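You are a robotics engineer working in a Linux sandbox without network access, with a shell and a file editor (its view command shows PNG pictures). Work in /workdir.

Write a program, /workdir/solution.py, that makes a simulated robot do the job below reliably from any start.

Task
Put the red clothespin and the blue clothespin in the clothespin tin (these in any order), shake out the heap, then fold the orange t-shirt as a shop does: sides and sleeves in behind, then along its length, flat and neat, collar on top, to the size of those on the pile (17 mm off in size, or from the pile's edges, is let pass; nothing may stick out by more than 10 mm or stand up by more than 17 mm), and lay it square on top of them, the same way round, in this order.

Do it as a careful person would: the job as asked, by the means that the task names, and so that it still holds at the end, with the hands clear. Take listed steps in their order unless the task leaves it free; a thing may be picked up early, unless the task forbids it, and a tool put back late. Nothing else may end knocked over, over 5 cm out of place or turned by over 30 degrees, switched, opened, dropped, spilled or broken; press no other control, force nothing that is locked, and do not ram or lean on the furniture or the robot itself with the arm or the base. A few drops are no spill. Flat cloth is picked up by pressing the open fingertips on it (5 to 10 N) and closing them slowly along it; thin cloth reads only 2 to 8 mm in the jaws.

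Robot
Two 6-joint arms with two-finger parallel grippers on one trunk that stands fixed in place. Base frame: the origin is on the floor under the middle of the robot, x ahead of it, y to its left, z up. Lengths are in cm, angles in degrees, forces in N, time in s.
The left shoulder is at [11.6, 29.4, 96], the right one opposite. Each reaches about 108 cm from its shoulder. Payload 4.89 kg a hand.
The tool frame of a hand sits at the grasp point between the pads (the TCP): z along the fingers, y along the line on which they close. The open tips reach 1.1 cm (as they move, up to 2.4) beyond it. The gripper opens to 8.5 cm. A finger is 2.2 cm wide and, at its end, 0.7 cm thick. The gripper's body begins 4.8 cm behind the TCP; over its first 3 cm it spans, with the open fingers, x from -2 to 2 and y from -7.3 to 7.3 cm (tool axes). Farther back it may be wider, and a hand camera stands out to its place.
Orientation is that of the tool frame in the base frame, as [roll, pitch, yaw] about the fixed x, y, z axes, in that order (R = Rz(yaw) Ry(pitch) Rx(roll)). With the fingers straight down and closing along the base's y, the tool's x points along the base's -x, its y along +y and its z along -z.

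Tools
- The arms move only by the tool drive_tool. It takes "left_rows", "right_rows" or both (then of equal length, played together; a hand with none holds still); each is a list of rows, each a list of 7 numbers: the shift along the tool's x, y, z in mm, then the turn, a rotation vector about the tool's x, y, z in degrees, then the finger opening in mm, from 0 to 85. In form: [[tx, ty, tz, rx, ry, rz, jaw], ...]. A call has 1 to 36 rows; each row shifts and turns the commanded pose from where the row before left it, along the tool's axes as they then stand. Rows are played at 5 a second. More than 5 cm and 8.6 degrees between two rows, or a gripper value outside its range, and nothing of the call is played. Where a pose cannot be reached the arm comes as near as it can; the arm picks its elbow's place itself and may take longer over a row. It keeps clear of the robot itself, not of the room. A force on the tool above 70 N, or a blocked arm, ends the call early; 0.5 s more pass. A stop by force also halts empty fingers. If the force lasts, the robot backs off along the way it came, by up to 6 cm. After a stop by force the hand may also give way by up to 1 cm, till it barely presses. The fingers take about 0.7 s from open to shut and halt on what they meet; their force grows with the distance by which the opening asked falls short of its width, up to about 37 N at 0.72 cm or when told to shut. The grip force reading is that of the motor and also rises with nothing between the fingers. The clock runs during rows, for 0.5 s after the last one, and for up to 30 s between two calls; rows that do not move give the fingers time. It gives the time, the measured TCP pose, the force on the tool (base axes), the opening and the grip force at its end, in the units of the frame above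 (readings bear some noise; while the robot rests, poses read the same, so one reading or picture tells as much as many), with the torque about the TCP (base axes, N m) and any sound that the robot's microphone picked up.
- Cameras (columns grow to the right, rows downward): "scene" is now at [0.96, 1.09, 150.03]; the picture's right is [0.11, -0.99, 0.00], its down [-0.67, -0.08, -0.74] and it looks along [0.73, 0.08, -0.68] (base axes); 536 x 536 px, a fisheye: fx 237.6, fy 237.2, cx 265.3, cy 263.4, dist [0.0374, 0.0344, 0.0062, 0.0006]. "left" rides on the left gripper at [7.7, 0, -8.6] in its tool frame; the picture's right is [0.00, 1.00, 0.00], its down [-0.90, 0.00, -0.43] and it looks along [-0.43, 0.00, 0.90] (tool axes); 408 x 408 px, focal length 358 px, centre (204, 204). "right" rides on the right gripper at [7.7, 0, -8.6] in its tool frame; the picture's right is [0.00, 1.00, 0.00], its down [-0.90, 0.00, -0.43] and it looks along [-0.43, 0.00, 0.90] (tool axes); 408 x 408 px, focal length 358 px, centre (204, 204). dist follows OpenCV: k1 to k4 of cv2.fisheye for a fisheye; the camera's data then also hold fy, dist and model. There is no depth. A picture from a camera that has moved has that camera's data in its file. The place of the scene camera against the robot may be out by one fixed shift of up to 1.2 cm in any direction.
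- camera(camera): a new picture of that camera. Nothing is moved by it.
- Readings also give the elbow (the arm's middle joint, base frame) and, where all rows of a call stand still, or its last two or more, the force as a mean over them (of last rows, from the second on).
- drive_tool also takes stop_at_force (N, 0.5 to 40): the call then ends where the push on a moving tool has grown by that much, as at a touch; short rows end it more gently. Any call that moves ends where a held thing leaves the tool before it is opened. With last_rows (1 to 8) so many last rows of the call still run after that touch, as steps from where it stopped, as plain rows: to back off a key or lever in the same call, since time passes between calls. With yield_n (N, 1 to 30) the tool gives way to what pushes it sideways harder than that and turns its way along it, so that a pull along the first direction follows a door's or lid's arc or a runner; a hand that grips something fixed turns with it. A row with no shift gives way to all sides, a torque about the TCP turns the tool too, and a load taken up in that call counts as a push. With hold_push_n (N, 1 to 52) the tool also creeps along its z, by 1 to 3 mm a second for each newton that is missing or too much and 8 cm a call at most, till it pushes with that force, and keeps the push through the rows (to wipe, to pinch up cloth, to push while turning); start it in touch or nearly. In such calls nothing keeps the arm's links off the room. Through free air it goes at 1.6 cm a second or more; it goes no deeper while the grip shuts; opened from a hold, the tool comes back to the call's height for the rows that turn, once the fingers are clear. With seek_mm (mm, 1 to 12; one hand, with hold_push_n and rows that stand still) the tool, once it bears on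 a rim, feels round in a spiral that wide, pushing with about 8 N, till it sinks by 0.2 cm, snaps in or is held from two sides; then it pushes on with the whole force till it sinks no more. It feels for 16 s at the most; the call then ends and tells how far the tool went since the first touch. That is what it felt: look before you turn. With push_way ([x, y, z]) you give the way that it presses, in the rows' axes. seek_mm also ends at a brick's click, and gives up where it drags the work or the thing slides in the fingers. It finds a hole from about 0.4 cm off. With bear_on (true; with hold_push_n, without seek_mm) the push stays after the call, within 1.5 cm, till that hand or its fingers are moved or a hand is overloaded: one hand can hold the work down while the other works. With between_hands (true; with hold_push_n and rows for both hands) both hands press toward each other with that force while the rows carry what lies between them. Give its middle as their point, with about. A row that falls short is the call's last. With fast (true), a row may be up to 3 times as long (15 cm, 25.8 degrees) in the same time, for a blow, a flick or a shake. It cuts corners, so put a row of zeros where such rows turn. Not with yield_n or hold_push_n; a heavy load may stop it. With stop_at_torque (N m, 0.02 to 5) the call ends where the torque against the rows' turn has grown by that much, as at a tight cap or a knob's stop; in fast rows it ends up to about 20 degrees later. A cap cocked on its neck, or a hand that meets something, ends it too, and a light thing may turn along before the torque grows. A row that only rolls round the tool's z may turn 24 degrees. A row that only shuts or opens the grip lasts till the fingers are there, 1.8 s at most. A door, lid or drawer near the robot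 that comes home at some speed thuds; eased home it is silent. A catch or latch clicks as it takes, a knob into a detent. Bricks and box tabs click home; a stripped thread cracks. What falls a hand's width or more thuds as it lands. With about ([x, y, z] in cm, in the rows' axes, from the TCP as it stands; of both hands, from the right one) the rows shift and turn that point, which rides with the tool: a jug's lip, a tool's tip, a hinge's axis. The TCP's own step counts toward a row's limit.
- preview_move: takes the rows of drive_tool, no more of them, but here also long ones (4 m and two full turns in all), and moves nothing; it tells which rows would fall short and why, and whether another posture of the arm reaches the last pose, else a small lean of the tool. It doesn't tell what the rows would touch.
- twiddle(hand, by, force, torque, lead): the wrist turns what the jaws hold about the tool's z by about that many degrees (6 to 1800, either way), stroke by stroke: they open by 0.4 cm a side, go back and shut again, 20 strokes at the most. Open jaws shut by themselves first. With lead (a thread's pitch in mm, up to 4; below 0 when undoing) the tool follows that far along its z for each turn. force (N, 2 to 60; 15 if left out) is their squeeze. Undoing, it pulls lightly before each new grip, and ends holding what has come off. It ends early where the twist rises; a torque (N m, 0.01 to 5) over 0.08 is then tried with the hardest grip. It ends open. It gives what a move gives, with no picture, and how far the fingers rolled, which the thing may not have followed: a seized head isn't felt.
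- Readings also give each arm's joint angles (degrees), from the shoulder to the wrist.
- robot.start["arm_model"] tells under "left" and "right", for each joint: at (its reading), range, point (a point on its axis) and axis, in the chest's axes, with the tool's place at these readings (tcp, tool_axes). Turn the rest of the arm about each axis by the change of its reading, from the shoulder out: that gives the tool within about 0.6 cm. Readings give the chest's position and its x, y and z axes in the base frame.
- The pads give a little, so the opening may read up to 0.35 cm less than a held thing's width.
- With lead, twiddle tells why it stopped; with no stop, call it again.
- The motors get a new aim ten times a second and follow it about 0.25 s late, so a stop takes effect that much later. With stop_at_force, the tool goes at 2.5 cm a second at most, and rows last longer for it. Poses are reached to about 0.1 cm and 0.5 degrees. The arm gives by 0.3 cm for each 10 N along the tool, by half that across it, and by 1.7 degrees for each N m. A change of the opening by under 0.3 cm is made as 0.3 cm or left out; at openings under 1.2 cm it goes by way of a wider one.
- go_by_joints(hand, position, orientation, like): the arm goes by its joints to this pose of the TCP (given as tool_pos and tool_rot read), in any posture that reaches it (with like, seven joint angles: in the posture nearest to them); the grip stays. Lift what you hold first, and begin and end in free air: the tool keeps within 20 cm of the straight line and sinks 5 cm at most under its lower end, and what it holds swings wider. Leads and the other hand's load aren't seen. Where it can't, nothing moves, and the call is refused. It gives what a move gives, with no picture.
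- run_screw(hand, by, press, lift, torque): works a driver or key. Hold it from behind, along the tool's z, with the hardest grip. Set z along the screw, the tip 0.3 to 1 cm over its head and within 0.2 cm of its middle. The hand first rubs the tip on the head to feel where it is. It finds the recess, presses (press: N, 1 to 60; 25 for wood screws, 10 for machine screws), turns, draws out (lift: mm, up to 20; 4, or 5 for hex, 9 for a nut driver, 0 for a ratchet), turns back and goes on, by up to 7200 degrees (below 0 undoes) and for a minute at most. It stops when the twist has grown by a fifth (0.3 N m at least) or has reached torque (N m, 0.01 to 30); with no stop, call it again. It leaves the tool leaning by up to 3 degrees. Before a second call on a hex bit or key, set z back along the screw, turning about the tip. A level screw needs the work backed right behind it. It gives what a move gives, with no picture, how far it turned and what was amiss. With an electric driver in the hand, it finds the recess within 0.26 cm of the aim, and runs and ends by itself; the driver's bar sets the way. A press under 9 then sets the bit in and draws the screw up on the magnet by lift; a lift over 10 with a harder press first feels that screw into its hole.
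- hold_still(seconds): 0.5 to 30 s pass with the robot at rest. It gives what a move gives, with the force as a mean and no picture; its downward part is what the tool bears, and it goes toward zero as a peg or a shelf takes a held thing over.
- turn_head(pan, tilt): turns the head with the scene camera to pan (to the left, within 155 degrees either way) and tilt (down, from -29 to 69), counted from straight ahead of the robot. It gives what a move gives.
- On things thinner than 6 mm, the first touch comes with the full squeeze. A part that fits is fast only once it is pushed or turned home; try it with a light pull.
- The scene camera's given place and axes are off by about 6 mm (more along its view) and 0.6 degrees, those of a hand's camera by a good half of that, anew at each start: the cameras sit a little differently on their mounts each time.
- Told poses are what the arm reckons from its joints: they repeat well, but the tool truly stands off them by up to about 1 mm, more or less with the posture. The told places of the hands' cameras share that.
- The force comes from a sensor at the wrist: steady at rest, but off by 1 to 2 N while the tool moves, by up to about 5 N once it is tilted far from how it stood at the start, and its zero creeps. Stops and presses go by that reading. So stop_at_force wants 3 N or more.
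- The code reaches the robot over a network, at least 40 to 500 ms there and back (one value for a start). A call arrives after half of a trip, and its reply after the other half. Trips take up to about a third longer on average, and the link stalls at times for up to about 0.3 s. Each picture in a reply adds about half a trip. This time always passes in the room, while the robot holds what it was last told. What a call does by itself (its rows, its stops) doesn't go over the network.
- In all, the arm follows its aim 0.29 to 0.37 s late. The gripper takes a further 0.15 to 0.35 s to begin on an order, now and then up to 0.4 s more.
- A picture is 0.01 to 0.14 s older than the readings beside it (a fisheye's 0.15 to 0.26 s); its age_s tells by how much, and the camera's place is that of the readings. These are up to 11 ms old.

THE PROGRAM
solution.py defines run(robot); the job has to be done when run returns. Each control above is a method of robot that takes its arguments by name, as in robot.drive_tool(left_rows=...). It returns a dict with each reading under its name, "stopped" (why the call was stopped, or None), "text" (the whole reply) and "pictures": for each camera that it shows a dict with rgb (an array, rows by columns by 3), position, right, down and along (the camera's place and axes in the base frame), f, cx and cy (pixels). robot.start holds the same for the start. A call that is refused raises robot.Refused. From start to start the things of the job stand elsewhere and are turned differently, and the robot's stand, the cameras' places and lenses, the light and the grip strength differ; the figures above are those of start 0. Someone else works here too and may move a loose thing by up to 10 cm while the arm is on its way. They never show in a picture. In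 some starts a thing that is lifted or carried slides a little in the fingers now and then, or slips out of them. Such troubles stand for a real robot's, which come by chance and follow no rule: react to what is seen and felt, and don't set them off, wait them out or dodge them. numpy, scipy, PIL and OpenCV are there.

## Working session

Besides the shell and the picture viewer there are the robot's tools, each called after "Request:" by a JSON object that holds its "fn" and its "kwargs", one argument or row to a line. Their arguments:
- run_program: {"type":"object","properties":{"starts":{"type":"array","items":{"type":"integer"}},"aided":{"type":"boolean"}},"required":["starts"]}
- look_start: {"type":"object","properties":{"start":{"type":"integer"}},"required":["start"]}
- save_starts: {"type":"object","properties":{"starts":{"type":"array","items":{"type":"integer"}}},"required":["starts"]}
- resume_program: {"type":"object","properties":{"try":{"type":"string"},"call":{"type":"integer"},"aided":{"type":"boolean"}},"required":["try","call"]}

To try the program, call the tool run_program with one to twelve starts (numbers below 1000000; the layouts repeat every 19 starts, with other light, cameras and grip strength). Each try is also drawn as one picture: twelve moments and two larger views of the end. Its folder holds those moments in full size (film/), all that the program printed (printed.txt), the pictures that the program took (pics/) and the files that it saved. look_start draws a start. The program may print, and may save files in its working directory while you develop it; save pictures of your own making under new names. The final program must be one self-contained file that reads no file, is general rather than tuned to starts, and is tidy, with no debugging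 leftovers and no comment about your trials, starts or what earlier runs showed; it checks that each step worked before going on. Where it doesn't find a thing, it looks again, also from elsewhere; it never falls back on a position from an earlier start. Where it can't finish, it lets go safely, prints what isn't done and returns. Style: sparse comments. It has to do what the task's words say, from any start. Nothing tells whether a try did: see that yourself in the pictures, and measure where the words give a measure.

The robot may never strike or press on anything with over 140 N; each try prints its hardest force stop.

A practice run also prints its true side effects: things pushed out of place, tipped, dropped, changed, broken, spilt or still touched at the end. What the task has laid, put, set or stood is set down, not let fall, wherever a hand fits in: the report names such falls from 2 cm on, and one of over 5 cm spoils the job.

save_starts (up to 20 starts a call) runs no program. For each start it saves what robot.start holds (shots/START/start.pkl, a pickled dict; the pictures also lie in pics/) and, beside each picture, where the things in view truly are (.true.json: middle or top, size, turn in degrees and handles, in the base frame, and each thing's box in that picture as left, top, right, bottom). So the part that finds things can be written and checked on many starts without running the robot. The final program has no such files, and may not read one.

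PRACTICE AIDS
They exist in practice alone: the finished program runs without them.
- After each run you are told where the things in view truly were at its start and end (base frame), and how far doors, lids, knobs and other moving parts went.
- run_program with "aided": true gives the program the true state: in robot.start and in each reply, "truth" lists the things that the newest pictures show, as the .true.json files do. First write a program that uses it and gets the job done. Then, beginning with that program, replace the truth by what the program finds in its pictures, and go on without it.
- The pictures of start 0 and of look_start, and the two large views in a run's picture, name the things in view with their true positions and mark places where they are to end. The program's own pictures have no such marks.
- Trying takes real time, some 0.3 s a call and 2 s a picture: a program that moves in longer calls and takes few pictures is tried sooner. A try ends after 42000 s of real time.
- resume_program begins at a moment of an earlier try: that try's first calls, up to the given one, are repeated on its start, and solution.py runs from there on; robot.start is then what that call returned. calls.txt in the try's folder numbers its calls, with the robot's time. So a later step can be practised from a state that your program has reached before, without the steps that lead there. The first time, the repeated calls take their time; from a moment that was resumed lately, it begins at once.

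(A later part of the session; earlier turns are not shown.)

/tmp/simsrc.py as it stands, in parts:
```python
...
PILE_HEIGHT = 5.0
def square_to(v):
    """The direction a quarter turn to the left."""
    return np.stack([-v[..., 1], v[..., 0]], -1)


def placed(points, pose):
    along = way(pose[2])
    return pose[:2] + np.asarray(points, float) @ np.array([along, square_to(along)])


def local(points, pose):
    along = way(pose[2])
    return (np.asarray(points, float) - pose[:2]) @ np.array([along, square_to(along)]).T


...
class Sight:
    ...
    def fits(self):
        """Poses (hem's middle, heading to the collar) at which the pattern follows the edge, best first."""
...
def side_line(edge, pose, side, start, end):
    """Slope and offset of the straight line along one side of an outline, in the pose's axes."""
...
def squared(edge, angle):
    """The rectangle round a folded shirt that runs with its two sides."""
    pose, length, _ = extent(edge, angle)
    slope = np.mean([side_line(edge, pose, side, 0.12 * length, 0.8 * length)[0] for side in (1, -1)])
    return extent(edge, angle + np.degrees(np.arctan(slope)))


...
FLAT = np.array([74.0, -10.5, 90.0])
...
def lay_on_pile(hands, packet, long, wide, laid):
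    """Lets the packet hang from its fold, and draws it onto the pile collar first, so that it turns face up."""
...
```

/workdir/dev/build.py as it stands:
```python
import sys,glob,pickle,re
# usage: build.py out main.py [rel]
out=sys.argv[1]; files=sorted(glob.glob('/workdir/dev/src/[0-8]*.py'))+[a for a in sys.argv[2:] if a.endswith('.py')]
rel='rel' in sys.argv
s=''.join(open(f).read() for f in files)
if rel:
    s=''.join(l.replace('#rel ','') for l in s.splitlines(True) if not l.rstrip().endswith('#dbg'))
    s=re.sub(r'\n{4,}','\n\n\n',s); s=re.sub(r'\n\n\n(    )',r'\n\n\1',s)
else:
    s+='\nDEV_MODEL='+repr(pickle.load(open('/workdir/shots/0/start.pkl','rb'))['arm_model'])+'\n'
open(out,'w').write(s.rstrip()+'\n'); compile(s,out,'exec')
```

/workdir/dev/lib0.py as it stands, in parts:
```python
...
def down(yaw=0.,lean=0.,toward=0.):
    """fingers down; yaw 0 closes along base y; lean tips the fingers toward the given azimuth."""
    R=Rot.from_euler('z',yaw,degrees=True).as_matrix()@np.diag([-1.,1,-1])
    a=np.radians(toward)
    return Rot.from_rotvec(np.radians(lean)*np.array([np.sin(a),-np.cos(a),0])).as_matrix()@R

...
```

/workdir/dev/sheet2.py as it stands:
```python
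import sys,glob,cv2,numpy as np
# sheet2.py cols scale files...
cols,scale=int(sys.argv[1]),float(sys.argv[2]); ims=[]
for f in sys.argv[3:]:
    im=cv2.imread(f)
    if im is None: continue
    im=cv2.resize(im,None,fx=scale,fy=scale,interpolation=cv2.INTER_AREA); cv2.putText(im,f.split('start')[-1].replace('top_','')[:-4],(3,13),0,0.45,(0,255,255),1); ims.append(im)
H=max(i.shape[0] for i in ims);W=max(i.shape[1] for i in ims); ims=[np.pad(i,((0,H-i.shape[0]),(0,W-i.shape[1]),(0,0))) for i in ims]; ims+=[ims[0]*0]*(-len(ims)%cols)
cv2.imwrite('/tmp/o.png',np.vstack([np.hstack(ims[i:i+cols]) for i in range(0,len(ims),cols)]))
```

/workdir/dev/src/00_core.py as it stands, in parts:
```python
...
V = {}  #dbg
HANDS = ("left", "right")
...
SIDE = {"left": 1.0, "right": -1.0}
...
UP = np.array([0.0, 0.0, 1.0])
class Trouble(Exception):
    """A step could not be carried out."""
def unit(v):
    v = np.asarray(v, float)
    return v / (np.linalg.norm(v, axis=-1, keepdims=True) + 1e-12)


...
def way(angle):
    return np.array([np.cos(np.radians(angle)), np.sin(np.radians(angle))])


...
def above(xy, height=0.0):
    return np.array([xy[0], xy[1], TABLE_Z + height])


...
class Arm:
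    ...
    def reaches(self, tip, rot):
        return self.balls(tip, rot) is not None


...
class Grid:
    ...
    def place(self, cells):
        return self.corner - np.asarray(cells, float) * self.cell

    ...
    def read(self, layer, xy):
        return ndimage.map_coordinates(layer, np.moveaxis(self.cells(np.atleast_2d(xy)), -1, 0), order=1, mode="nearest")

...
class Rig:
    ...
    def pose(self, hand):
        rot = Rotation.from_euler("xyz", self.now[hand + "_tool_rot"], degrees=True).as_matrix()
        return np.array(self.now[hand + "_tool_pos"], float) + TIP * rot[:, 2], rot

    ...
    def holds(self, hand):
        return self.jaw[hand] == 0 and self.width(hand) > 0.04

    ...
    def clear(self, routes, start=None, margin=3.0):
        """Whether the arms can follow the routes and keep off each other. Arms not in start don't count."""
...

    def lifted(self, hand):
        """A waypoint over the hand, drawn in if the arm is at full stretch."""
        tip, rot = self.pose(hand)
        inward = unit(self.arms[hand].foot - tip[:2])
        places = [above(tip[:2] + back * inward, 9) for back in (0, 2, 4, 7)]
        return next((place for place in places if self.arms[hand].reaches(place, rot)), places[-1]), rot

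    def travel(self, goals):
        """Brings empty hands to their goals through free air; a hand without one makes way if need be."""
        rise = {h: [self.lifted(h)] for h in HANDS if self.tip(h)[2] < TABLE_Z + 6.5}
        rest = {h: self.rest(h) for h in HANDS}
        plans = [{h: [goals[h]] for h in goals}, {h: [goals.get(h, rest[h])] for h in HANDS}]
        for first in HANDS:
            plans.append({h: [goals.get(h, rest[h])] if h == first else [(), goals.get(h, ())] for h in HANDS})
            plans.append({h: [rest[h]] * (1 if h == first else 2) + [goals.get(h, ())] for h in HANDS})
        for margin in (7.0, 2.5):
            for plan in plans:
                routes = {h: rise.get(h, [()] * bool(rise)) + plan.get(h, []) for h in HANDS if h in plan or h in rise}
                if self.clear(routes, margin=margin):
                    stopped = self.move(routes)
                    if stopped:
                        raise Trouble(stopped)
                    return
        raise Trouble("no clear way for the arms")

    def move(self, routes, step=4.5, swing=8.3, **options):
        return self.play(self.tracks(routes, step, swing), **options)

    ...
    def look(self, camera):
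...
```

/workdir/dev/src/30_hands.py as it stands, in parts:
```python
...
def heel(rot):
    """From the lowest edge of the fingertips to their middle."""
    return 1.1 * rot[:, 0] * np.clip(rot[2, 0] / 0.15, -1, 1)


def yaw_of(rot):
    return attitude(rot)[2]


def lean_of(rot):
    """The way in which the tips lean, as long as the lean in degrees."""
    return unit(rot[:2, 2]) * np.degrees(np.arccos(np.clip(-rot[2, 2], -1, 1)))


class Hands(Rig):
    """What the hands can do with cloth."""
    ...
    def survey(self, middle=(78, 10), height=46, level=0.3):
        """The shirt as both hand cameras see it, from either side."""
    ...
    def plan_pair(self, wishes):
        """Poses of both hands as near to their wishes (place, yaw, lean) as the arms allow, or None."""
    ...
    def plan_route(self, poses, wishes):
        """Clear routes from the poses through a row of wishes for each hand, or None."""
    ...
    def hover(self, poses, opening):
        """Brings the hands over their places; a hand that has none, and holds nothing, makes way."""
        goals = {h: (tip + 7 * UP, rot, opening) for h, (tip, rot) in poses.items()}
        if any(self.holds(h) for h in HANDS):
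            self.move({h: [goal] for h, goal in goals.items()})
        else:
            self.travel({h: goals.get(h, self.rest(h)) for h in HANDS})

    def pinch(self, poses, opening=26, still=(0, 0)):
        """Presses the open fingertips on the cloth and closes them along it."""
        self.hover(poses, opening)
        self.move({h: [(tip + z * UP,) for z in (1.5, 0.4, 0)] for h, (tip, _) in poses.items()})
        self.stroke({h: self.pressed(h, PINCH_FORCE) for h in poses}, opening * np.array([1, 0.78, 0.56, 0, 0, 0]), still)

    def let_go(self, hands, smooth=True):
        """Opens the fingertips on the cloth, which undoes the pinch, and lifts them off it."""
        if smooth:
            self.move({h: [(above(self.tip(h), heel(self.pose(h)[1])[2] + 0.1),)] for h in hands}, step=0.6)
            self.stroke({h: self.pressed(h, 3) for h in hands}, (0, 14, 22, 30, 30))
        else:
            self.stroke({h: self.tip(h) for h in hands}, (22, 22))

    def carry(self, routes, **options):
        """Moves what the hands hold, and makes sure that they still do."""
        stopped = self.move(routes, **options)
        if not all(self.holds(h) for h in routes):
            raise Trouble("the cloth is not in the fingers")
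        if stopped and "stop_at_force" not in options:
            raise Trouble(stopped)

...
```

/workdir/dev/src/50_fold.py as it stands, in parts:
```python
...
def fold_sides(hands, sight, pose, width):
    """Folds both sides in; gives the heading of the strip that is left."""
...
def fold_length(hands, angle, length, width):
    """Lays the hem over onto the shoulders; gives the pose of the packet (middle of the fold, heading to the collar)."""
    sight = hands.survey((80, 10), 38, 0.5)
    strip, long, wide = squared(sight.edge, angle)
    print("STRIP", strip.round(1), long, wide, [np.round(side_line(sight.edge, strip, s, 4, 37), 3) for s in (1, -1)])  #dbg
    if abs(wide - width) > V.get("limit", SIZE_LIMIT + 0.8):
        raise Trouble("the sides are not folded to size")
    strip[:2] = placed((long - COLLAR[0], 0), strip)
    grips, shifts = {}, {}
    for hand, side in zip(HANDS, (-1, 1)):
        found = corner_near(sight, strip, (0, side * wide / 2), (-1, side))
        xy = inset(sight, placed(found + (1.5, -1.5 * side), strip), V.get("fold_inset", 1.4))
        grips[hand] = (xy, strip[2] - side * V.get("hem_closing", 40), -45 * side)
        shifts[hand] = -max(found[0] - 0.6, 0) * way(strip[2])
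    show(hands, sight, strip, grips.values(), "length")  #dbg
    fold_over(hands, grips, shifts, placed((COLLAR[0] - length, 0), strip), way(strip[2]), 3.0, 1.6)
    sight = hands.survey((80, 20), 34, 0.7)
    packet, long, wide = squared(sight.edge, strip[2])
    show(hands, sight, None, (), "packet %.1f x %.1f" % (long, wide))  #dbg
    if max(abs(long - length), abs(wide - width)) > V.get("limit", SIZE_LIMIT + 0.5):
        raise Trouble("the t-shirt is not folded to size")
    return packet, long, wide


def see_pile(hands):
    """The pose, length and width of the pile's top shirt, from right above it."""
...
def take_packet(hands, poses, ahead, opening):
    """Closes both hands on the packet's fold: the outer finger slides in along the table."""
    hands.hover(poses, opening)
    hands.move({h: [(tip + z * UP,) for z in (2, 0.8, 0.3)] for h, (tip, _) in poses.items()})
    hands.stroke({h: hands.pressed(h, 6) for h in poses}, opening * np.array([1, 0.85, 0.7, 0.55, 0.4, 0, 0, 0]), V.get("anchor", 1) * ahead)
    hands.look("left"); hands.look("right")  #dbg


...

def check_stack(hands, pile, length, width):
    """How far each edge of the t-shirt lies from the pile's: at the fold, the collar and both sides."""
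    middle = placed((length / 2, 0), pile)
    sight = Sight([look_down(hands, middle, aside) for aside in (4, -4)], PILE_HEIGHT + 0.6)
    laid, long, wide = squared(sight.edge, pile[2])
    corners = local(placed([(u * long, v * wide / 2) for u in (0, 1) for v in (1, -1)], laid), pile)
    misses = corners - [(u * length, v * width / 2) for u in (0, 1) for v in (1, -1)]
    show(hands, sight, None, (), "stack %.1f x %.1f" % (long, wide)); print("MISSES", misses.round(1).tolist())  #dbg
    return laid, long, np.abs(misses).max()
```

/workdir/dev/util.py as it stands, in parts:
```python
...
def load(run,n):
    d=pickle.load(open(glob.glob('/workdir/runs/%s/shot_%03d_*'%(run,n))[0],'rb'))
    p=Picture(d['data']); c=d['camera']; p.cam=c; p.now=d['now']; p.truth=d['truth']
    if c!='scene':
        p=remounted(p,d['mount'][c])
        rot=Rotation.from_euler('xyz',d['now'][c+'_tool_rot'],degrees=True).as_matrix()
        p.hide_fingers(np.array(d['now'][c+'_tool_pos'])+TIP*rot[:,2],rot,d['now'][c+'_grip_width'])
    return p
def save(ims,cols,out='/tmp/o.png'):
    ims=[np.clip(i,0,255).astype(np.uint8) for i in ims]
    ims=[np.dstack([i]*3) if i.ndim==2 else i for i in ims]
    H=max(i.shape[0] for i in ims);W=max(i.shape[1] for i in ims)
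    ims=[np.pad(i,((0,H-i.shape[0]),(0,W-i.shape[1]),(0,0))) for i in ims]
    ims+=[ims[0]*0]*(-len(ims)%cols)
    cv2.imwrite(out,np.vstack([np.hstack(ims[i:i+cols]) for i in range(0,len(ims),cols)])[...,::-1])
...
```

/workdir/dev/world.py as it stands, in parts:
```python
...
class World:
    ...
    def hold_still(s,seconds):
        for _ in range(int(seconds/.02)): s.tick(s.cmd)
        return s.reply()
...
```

View /tmp/m/start2/film.png

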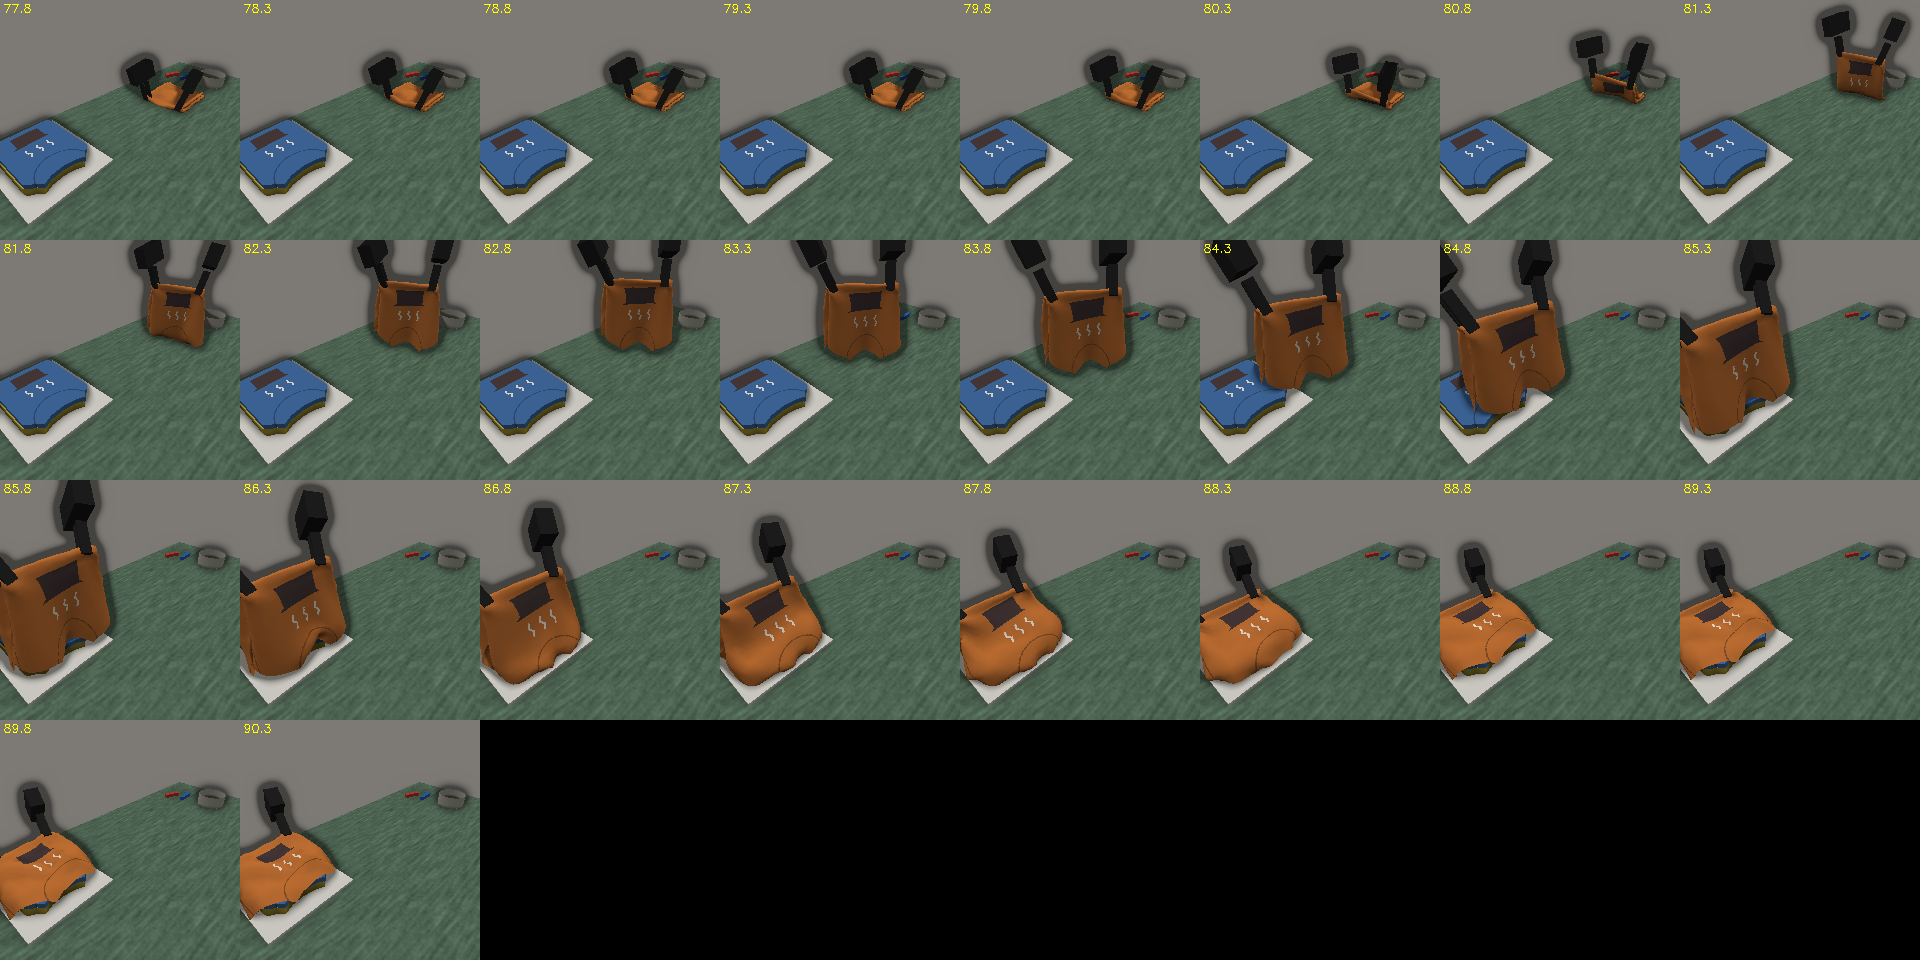

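View /tmp/o.png

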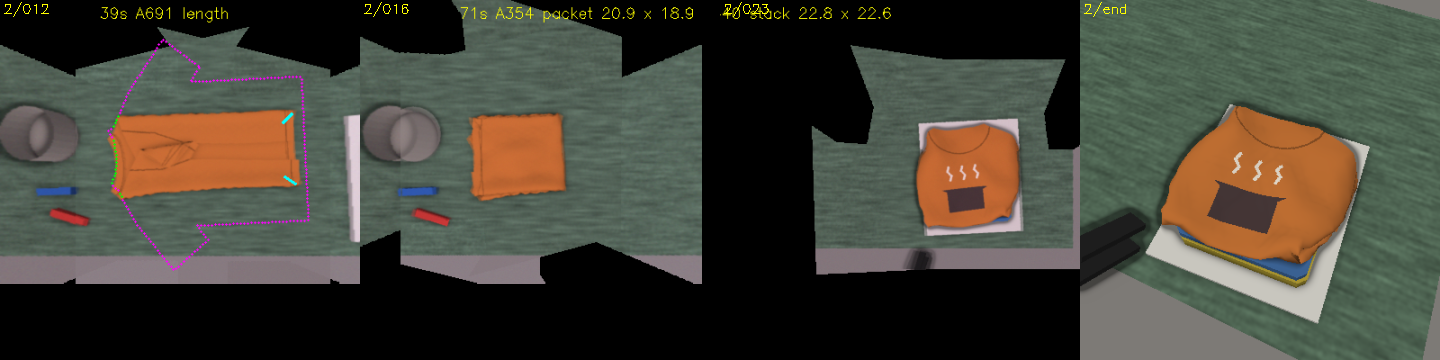

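```bash
cd /workdir; python3 - <<'E'
p='/workdir/dev/src/00_core.py'; s=open(p).read()
s=s.replace('''    def lifted(self, hand):
        """A waypoint over the hand, drawn in if the arm is at full stretch."""
        tip, rot = self.pose(hand)
        inward = unit(self.arms[hand].foot - tip[:2])
        places = [above(tip[:2] + back * inward, 9) for back in (0, 2, 4, 7)]''','''    def lifted(self, hand, tip, rot):
        """A waypoint over a pose at the table, drawn in if the arm is at full stretch."""
        inward = unit(self.arms[hand].foot - tip[:2])
        places = [above(tip[:2] + back * inward, 8) for back in (0, 1, 2, 4, 7)]''')
s=s.replace("if self.arms[hand].reaches(place, rot)), places[-1]), rot","if self.arms[hand].reaches(place + [0.5, 0, 1], rot)), places[-1]), rot")
s=s.replace('[self.lifted(h)]','[self.lifted(h, *self.pose(h))]')
open(p,'w').write(s)
p='/workdir/dev/src/30_hands.py'; s=open(p).read()
s=s.replace("goals = {h: (tip + 7 * UP, rot, opening) for h, (tip, rot) in poses.items()}","goals = {h: (*self.lifted(h, *pose), opening) for h, pose in poses.items()}")
s=s.replace("self.move({h: [(tip + z * UP,) for z in (1.5, 0.4, 0)]","self.move({h: [(tip + z * UP,) for z in (4.2, 1.5, 0.4, 0)]")
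open(p,'w').write(s)
p='/workdir/dev/src/50_fold.py'; s=open(p).read()
s=s.replace("for z in (2, 0.8, 0.3)]","for z in (4.2, 2, 0.8, 0.3)]")
b=s.index('def check_stack(')
s=s[:b]+'''def unrolling_wishes(packet, laid, held, half, early):
    """Places, yaws and leans for carrying the packet by its shoulders and unrolling it where it is to lie.

    The left hand, whose reach ends over the pile, is done `early` before its corner is down.
    """
    wishes, onward = {}, way(laid[2])
    aslant = way(laid[2] - V.get("aslant", 20) * min(early / 4, 1))
    ends = {h: placed((held, SIDE[h] * half), laid) for h in HANDS}
    for hand in HANDS:
        side = SIDE[hand]
        first, last = packet[2] - 90, laid[2] + 90 + side * V.get("diagonal", 15)
        wishes[hand] = [(above(placed((held - 1, -side * half), packet), 3.5), first, 20 * side * square_to(way(packet[2])))]
        for share in (0, 0.35, 0.7, 1):
            middle = (1 - share) * placed((held / 3, 0), packet) + share * placed((V.get("touch", 0.0), 0), laid)
            apart = side * way((1 - share) * (packet[2] - 90) + share * (laid[2] + 90))
            height = held + (PILE_HEIGHT + 2) * min(3 * share, 1)
            wishes[hand].append((above(middle + half * apart, height), first + share * (last - first), -20 * apart))
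        wishes[hand].append((above(placed((5, side * half), laid), PILE_HEIGHT + held - 3), last, -20 * apart))
        free = early + (ends[hand] - ends["left"]) @ aslant
        stop = above(ends[hand] - free * aslant, PILE_HEIGHT + 2.5 + 0.95 * free)
        wishes[hand].append((stop, last, -20 * apart - 10 * onward))
        if hand == "left" and early:
            wishes[hand] += [(stop + back * np.array([-0.65, 0.6, 0.5]), last, 55 * way(-42)) for back in (5, 7, 8, 9)]
        else:
            path = [stop] + [above(ends[hand] + run * aslant, PILE_HEIGHT + z) for run, z in ((0, 2.5), (3.5, 2.8), (5, 7))]
            wishes[hand] += [(place, last, -20 * apart - lean * onward) for place, lean in zip(path, (10, 25, 25, 25))]
    return wishes


def lay_by_shoulders(hands, sight, packet, long, wide, laid):
    """Takes the packet by shoulders and hem together, sets its fold down on the pile and lays it over, face up."""
    opening, ahead = V.get("take", 38), way(packet[2])
    edges = [np.polyval(side_line(sight.edge, packet, side, long / 3, long - 3), long - 4) for side in (1, -1)]
    packet = np.r_[placed((0, np.mean(edges)), packet), packet[2]]
    half, held = (edges[0] - edges[1]) / 2 - 1.7, long - V.get("outer", 1.0) - opening / 10
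    places = {h: above(placed((held + opening / 20, -SIDE[h] * half), packet)) for h in HANDS}
    poses = hands.plan_pair({h: (places[h], packet[2] - 90, -V.get("take_lean", 8) * ahead + lean * square_to(ahead)) for h, lean in zip(HANDS, (10, -42))})
    for early in range(V.get("early", 0), 13):
        wishes = unrolling_wishes(packet, laid, held, half - 0.2, early)
        if max(np.linalg.norm(place[:2] - hands.arms["left"].foot) for place, _, _ in wishes["left"]) < 109:
            routes = poses and hands.plan_route(poses, wishes)
            if routes:
                break
    else:
        raise Trouble("the pile is out of reach")
    print("LAY early", early, {h: [(p.round(1).tolist(), lean_of(r).round().tolist(), round(yaw_of(r))) for p, r in [poses[h]] + routes[h]] for h in HANDS})  #dbg
    poses = {h: (tip + (heel(rot)[2] + abs(rot[2, 1]) * (opening / 20 + 0.7)) * UP, rot) for h, (tip, rot) in poses.items()}
    take_packet(hands, poses, -ahead, opening)
    if not all(hands.holds(h) for h in HANDS):
        hands.let_go(HANDS, smooth=False)
        raise Trouble("the folded t-shirt is not in the fingers")
    hands.carry({h: routes[h][:5] for h in HANDS}, step=4)
    hands.look("scene")  #dbg
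    hands.carry({h: routes[h][5:7] for h in HANDS}, step=2.5)
    jaws = {h: 10 * hands.width(h) + 16 for h in HANDS}
    opened = {h: [(routes[h][k][0] + rise * UP, None, jaws[h]) for rise in (0.1, 0.2, 0.3)] for h, k in zip(HANDS, (6 if early else 8, 8))}
    if early:
        hands.move({"left": opened["left"] + routes["left"][7:9], "right": [()] * 3 + routes["right"][7:9] + opened["right"] + routes["right"][9:]}, step=2.5)
    else:
        hands.move({h: routes[h][8:9] + opened[h] + routes[h][9:] for h in HANDS}, step=2.5)


'''+s[b:]
s=s.replace('    return packet, long, wide\n','    return sight, packet, long, wide\n')
open(p,'w').write(s)
E
cat > /tmp/x5.py <<'E'
def experiment(robot,k):
    import os
    h=Hands(robot); V.update(eval(os.environ.get('VV','{}')))
    f='/tmp/packet%d.npy'%k
    pile,length,width=see_pile(h); print(robot.pile)
    if not os.path.exists(f):
        uv=robot.c.uv; r=np.random.default_rng(k); pose=FLAT+r.uniform(-1,1,3)*[1,1,4]
        P=placed(np.c_[uv[:,1],uv[:,0]],pose); robot.c.set(np.c_[P,np.full(len(P),74.2)]); robot.awake=60; robot.hold_still(2)
        s=h.survey(); p=s.fits()[0][1]
        a=fold_sides(h,s,p,18.3)
        sight,packet,long,wide=fold_length(h,a,22.6,18.3); np.save(f,robot.c.pos)
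    else:
        robot.c.set(np.load(f)); sight=h.survey((80,20),34,.7); packet,long,wide=squared(sight.edge,90); print('packet',long,wide)
    robot.frames.clear(); t=time.time()
    lay_by_shoulders(h,sight,packet,long,wide,np.r_[placed(((length-long)/2,0),pile),pile[2]])
    return check_stack(h,pile,length,width)[2]
E
VIEW='dict(eye=(125,-55,120),at=(85,-22,82),f=0.9)' FILM=1 python3 dev/sim.py /tmp/x5.py "state='flat'" 2 5 3 7; grep -h "LAY\|MISSES\|packet\|stack" /tmp/m/start[2537]/log.txt | cut -c1-1100; python3 dev/sheet2.py 4 0.9 /tmp/m/start[2537]/end.png
```

```text
SIGHT 16 348 True packet 21.0 x 19.0
LAY early 0 {'left': [([87.6, 28.2, 74.0], [-9.0, -9.0], 4), ([87.6, 25.3, 77.5], [-10.0, -1.0], 4), ([88.3, 15.6, 90.2], [-10.0, -21.0], 4), ([81.5, 1.7, 97.2], [-6.0, -12.0], 40), ([73.0, -13.3, 97.2], [-8.0, -18.0], 77), ([65.1, -27.8, 97.2], [1.0, -20.0], 108), ([70.1, -27.5, 92.2], [1.0, -20.0], 108), ([81.2, -26.9, 81.5], [1.0, -40.0], 108), ([81.2, -26.9, 81.5], [1.0, -40.0], 108), ([81.2, -26.9, 81.5], [-4.0, -51.0], 108), ([84.7, -26.8, 81.8], [6.0, -51.0], 108), ([86.2, -26.7, 86.0], [16.0, -41.0], 108)], 'right': [([72.5, 27.2, 74.0], [32.0, -5.0], 4), ([72.9, 24.3, 77.5], [20.0, 1.0], 4), ([73.6, 14.5, 90.2], [20.0, 1.0], 4), ([69.5, -6.7, 97.2], [16.0, 12.0], 30), ([67.1, -26.7, 97.2], [8.0, 18.0], 56), ([65.8, -42.4, 97.2], [-1.0, 20.0], 78), ([70.8, -42.1, 92.2], [-1.0, 20.0], 78), ([82.0, -41.6, 81.5], [-11.0, 19.0], 78), ([82.0, -41.6, 81.5], [-11.0, 19.0], 78), ([82.0, -41.6, 81.5], [-26.0, 19.0], 78), ([85.5, -41.4, 81.8], [-16.0, 19.0], 78), ([87.0, -41.3, 86.0], [-16.0, 19.0], 78)]}
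SIGHT 21 347 True stack 18.3 x 21.6
MISSES [[1.0, 1.3], [1.8, -2.0], [-2.5, 2.0], [-1.7, -1.3]]
SIGHT 16 352 True packet 21.4 x 18.0
LAY early 6 {'left': [([86.7, 28.3, 74.0], [-9.0, -9.0], 6), ([86.8, 25.4, 77.5], [-10.0, -12.0], 6), ([87.8, 15.3, 90.6], [-10.0, -22.0], 6), ([85.2, 1.0, 97.6], [-7.0, -30.0], 37), ([81.4, -14.1, 97.6], [-1.0, -27.0], 67), ([77.5, -27.9, 97.6], [6.0, -40.0], 94), ([82.5, -28.8, 92.6], [16.0, -40.0], 94), ([88.7, -28.0, 87.2], [36.0, -38.0], 94), ([85.5, -25.0, 89.7], [41.0, -37.0], 94), ([84.2, -23.8, 90.7], [41.0, -37.0], 94), ([83.5, -23.2, 91.2], [41.0, -37.0], 94), ([82.9, -22.6, 91.7], [41.0, -37.0], 94)], 'right': [([72.4, 26.9, 74.0], [33.0, -4.0], 6), ([72.9, 24.0, 77.5], [20.0, 2.0], 6), ([73.9, 14.0, 90.6], [20.0, 2.0], 6), ([73.3, -6.3, 97.6], [17.0, 10.0], 26), ([73.8, -25.8, 97.6], [11.0, 17.0], 46), ([74.9, -41.6, 97.6], [4.0, 20.0], 64), ([79.8, -42.5, 92.6], [4.0, 20.0], 64), ([82.0, -39.2, 91.7], [-6.0, 22.0], 64), ([82.0, -39.2, 91.7], [-6.0, 22.0], 64), ([91.2, -44.8, 81.5], [-1.0, 24.0], 64), ([94.2, -46.6, 81.8], [-1.0, 24.0], 64), ([95.5, -47.3, 86.0], [9.0, 24.0], 64)]}
SIGHT 21 301 True stack 19.3 x 21.5
MISSES [[0.6, 2.2], [1.3, -1.1], [-1.7, 2.9], [-1.0, -0.4]]
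SIGHT 16 349 True packet 21.3 x 18.4
LAY early 6 {'left': [([88.1, 28.8, 74.0], [-10.0, -9.0], 3), ([88.0, 25.9, 77.5], [-10.0, -1.0], 3), ([88.6, 15.9, 90.5], [-10.0, -21.0], 3), ([85.7, 0.4, 97.5], [-7.0, -31.0], 38), ([81.3, -16.2, 97.5], [1.0, -28.0], 73), ([76.8, -31.7, 97.5], [9.0, -40.0], 103), ([81.8, -31.8, 92.5], [19.0, -40.0], 103), ([87.7, -30.0, 87.2], [39.0, -40.0], 103), ([84.5, -27.0, 89.7], [41.0, -37.0], 103), ([83.2, -25.8, 90.7], [41.0, -37.0], 103), ([82.5, -25.2, 91.2], [41.0, -37.0], 103), ([81.9, -24.6, 91.7], [41.0, -37.0], 103)], 'right': [([73.5, 28.0, 74.0], [32.0, -6.0], 3), ([73.9, 25.1, 77.5], [20.0, 1.0], 3), ([74.4, 15.2, 90.5], [20.0, 1.0], 3), ([73.8, -7.3, 97.5], [17.0, 11.0], 28), ([74.8, -28.7, 97.5], [9.0, 18.0], 52), ([76.4, -45.8, 97.5], [1.0, 20.0], 73), ([81.4, -46.0, 92.5], [1.0, 20.0], 73), ([82.8, -42.3, 91.8], [-9.0, 20.0], 73), ([82.8, -42.3, 91.8], [-9.0, 20.0], 73), ([92.8, -46.4, 81.5], [-4.0, 21.0], 73), ([96.1, -47.7, 81.8], [6.0, 21.0], 73), ([97.5, -48.3, 86.0], [6.0, 11.0], 73)]}
SIGHT 21 288 True stack 17.3 x 20.7
MISSES [[-0.7, 0.5], [1.0, -1.9], [-5.2, 2.0], [-3.4, -0.4]]
SIGHT 16 353 True packet 21.3 x 18.7
LAY early 1 {'left': [([87.7, 29.5, 74.0], [-9.0, -9.0], 5), ([87.8, 26.6, 77.5], [-10.0, -2.0], 5), ([88.6, 16.6, 90.5], [-10.0, -22.0], 5), ([86.2, 1.6, 97.5], [-4.0, -34.0], 50), ([81.4, -15.7, 97.5], [8.0, -20.0], 94), ([76.9, -33.1, 97.5], [19.0, -38.0], 133), ([81.3, -30.8, 92.5], [19.0, -38.0], 133), ([90.5, -25.8, 82.4], [31.0, -42.0], 133), ([87.3, -22.8, 85.0], [41.0, -37.0], 133), ([86.0, -21.6, 86.0], [41.0, -37.0], 133), ([85.3, -21.0, 86.4], [41.0, -37.0], 133), ([84.7, -20.4, 87.0], [41.0, -37.0], 133)], 'right': [([72.9, 28.3, 74.0], [33.0, -5.0], 5), ([73.3, 25.4, 77.5], [20.0, 2.0], 5), ([74.2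, 15.4, 90.5], [20.0, 2.0], 5), ([75.8, -8.5, 97.5], [14.0, 14.0], 39), ([79.9, -30.1, 97.5], [2.0, 20.0], 73), ([83.7, -45.9, 97.5], [-9.0, 18.0], 103), ([88.1, -43.6, 92.5], [-9.0, 18.0], 103), ([96.2, -39.1, 83.6], [2.0, 13.0], 103), ([96.2, -39.1, 83.6], [2.0, 13.0], 103), ([98.3, -38.2, 81.5], [9.0, 6.0], 103), ([101.5, -36.8, 81.8], [19.0, 6.0], 103), ([102.9, -36.2, 86.0], [19.0, 6.0], 103)]}
SIGHT 21 379 True stack 21.8 x 21.6
MISSES [[1.0, 0.2], [0.9, -3.2], [1.2, 0.2], [1.1, -3.3]]2 t92 busy34 real24 grips8 2.464814866516857 []
5 t95 busy35 real25 grips8 5.1578247061328 []
3 t92 busy36 real25 grips8 2.8960598490732714 []
7 t97 busy35 real25 grips8 3.2686830039802413 []
```

View /tmp/o.png

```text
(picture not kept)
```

```bash
cd /workdir; cat > /tmp/meas.py <<'E'
def truesize(robot,angle,origin=(0,0)):
    L=local(robot.c.pos[:,:2],np.r_[origin,angle]); u0=L[:,0].min()
    W=[tuple(np.round([L[m,1].min(),L[m,1].max()],1).tolist()) for a in (0,5,10,15) for m in [(L[:,0]>u0+a)&(L[:,0]<u0+a+5)]]
    return 'u %.1f..%.1f'%(u0,L[:,0].max()),W,'top %.1f'%(robot.c.pos[:,2].max())
E
cat /tmp/meas.py > /tmp/x6.py; cat >> /tmp/x6.py <<'E'
def experiment(robot,k):
    import os
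    h=Hands(robot); V.update(eval(os.environ.get('VV','{}')))
    pile,length,width=see_pile(h)
    robot.c.set(np.load('/tmp/packet%d.npy'%k)); robot.awake=40; sight=h.survey((80,20),34,.7); packet,long,wide=squared(sight.edge,90)
    a=truesize(robot,packet[2],placed((long/2,0),packet))
    robot.frames.clear(); laid=np.r_[placed(((length-long)/2,0),pile),pile[2]]
    if V.get('collar'): lay_by_shoulders(h,sight,packet,long,wide,laid)
    else: lay_on_pile(h,packet,long,wide,laid)
    check_stack(h,pile,length,width)
    return '\n  %s\n  %s'%(a,truesize(robot,robot.pile[1]+90,robot.pile[0]))
E
VV="dict(collar=1)" python3 dev/sim.py /tmp/x6.py "state='flat'" 2 7;  python3 dev/sim.py /tmp/x6.py "state='flat'" 2 5 3 7; OUT=/tmp/n python3 dev/sim.py /tmp/x6.py "state='flat',bend=1.1" 2 5 3 7; python3 dev/sheet2.py 4 0.8 /tmp/m/start[2537]/end.png /tmp/n/start[2537]/end.png
```

```text
2 t31 busy12 real9 grips2 
  ('u -10.6..11.0', [(-8.7, 8.7), (-8.9, 8.8), (-9.2, 9.1), (-9.5, 9.6)], 'top 76.7')
  ('u -10.1..9.1', [(-12.9, 10.6), (-12.7, 10.7), (-12.4, 10.4), (-11.7, 10.1)], 'top 81.8') []
7 t32 busy14 real10 grips2 
  ('u -10.7..11.3', [(-8.9, 9.0), (-9.0, 8.7), (-9.2, 8.9), (-9.6, 9.3)], 'top 76.7')
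  ('u -9.9..11.1', [(-12.3, 8.2), (-12.6, 8.5), (-11.6, 8.5), (-10.5, 8.4)], 'top 82.9') []
2 t7 busy1 real3 grips0 EXC Trouble('no clear way for the arms') @lay_on_pile>take_packet>hover>travel []
5 t8 busy1 real3 grips0 EXC Trouble('no clear way for the arms') @lay_on_pile>take_packet>hover>travel []
3 t8 busy1 real6 grips0 EXC Trouble('the pile is out of reach') @lay_on_pile []
7 t40 busy14 real10 grips2 
  ('u -10.7..11.3', [(-8.9, 9.0), (-9.0, 8.7), (-9.2, 8.9), (-9.6, 9.3)], 'top 76.7')
  ('u -10.6..12.7', [(-10.2, 9.8), (-10.7, 11.8), (-10.8, 12.0), (-11.0, 12.1)], 'top 81.9') []
2 t7 busy1 real3 grips0 EXC Trouble('no clear way for the arms') @lay_on_pile>take_packet>hover>travel []
5 t39 busy13 real11 grips2 
  ('u -10.6..11.4', [(-8.8, 8.9), (-8.9, 8.9), (-9.0, 8.9), (-9.6, 9.4)], 'top 76.7')
  ('u -10.6..12.7', [(-8.7, 12.3), (-8.8, 16.0), (-7.3, 16.4), (-5.5, 14.3)], 'top 82.3') []
3 t34 busy14 real11 grips2 
  ('u -10.9..11.5', [(-9.1, 8.9), (-9.1, 9.0), (-9.2, 9.0), (-9.1, 9.1)], 'top 76.9')
  ('u -12.6..11.6', [(-7.5, 12.3), (-7.9, 15.2), (-7.7, 16.8), (-6.1, 16.0)], 'top 81.7') []
7 t40 busy14 real10 grips2 
  ('u -10.7..11.3', [(-8.7, 8.9), (-9.0, 8.7), (-9.2, 9.0), (-9.7, 9.4)], 'top 76.7')
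  ('u -10.5..12.2', [(-11.2, 9.5), (-11.4, 11.0), (-11.2, 11.2), (-9.8, 12.2)], 'top 81.8') []
```

View /tmp/o.png

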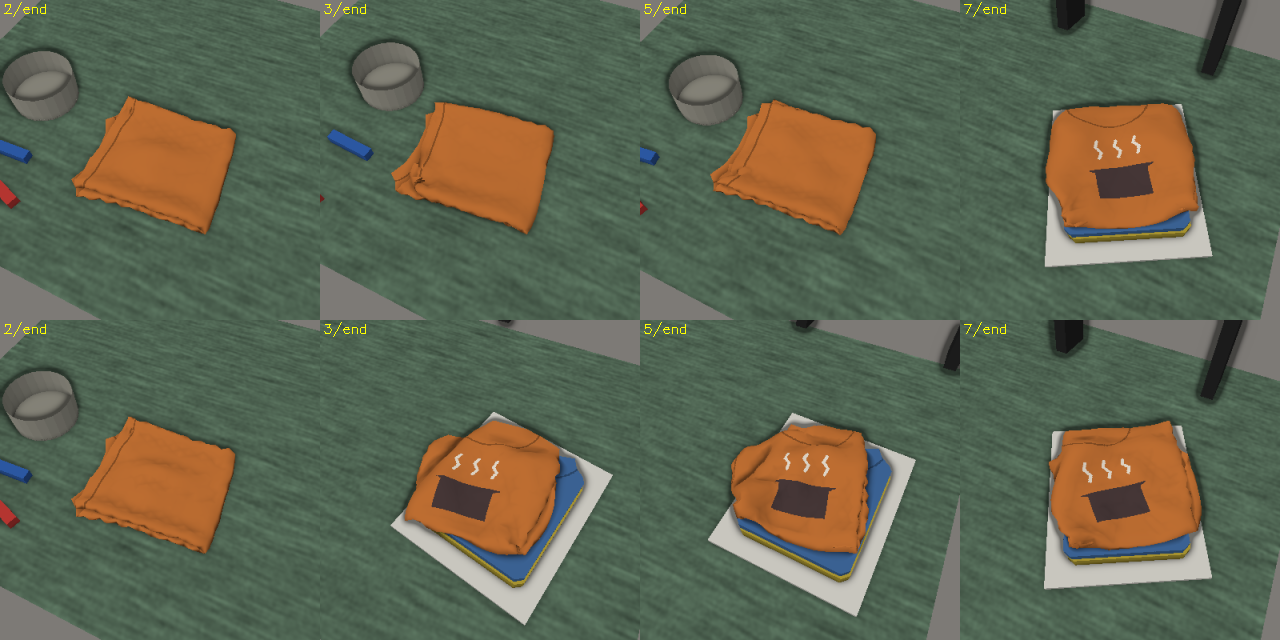

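```bash
cd /workdir; ls; ls dev dev/src; wc -l dev/src/*; cat dev/build.py dev/devmain.py
```

```text
dev
pics
runs
shots
solution.py
start0
dev:
build.py
cloth.py
devmain.py
e1.py
e2.py
e3.py
geo.py
jit.py
kin.py
lib0.py
mock.py
mounts.pkl
old_handle.py
piles.pkl
sheet.py
sheet2.py
sim.py
sol.py
src
t2.py
t_pins.py
util.py
world.py

dev/src:
00_core.py
05_calib.py
10_pins.py
20_sight.py
30_hands.py
40_unfold.py
50_fold.py
  401 dev/src/00_core.py
   52 dev/src/05_calib.py
  137 dev/src/10_pins.py
  160 dev/src/20_sight.py
  170 dev/src/30_hands.py
  221 dev/src/40_unfold.py
  272 dev/src/50_fold.py
 1413 total
import sys,glob,pickle,re
# usage: build.py out main.py [rel]
out=sys.argv[1]; files=sorted(glob.glob('/workdir/dev/src/[0-8]*.py'))+[a for a in sys.argv[2:] if a.endswith('.py')]
rel='rel' in sys.argv
s=''.join(open(f).read() for f in files)
if rel:
    s=''.join(l.replace('#rel ','') for l in s.splitlines(True) if not l.rstrip().endswith('#dbg'))
    s=re.sub(r'\n{4,}','\n\n\n',s); s=re.sub(r'\n\n\n(    )',r'\n\n\1',s)
else:
    s+='\nDEV_MODEL='+repr(pickle.load(open('/workdir/shots/0/start.pkl','rb'))['arm_model'])+'\n'
open(out,'w').write(s.rstrip()+'\n'); compile(s,out,'exec')

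import sys, traceback
STARTS=[[51.56, 47.58, 108.7], [48.02, 35.55, 104.77], [46.96, 37.92, 108.81], [49.77, 42.37, 105.94], [44.55, 42.95, 105.82], [50.48, 53.3, 101.81], [60.03, 42.79, 105.07], [62.37, 47.93, 101.67], [62.48, 46.49, 103.58], [46.52, 39.58, 101.62], [54.48, 51.62, 110.63], [52.68, 53.24, 102.97], [57.72, 45.57, 107.72], [50.66, 42.48, 109.15], [60.19, 44.39, 104.46], [60.28, 47.09, 107.26], [51.66, 47.24, 103.86], [49.25, 50.39, 108.47], [44.63, 44.69, 105.59]]
def run(robot):
    real=sys.stdout; sys.stdout=open('log.txt','w',buffering=1)
    k=int(np.argmin(np.linalg.norm(np.array(STARTS)-robot.start['left_tool_pos'],axis=1)))
    try:
        experiment(robot,k)
    except BaseException as e:
        traceback.print_exc(file=sys.stdout); print('EXC',repr(e)[:150],file=real)
    finally:
        sys.stdout.flush(); sys.stdout=real
```

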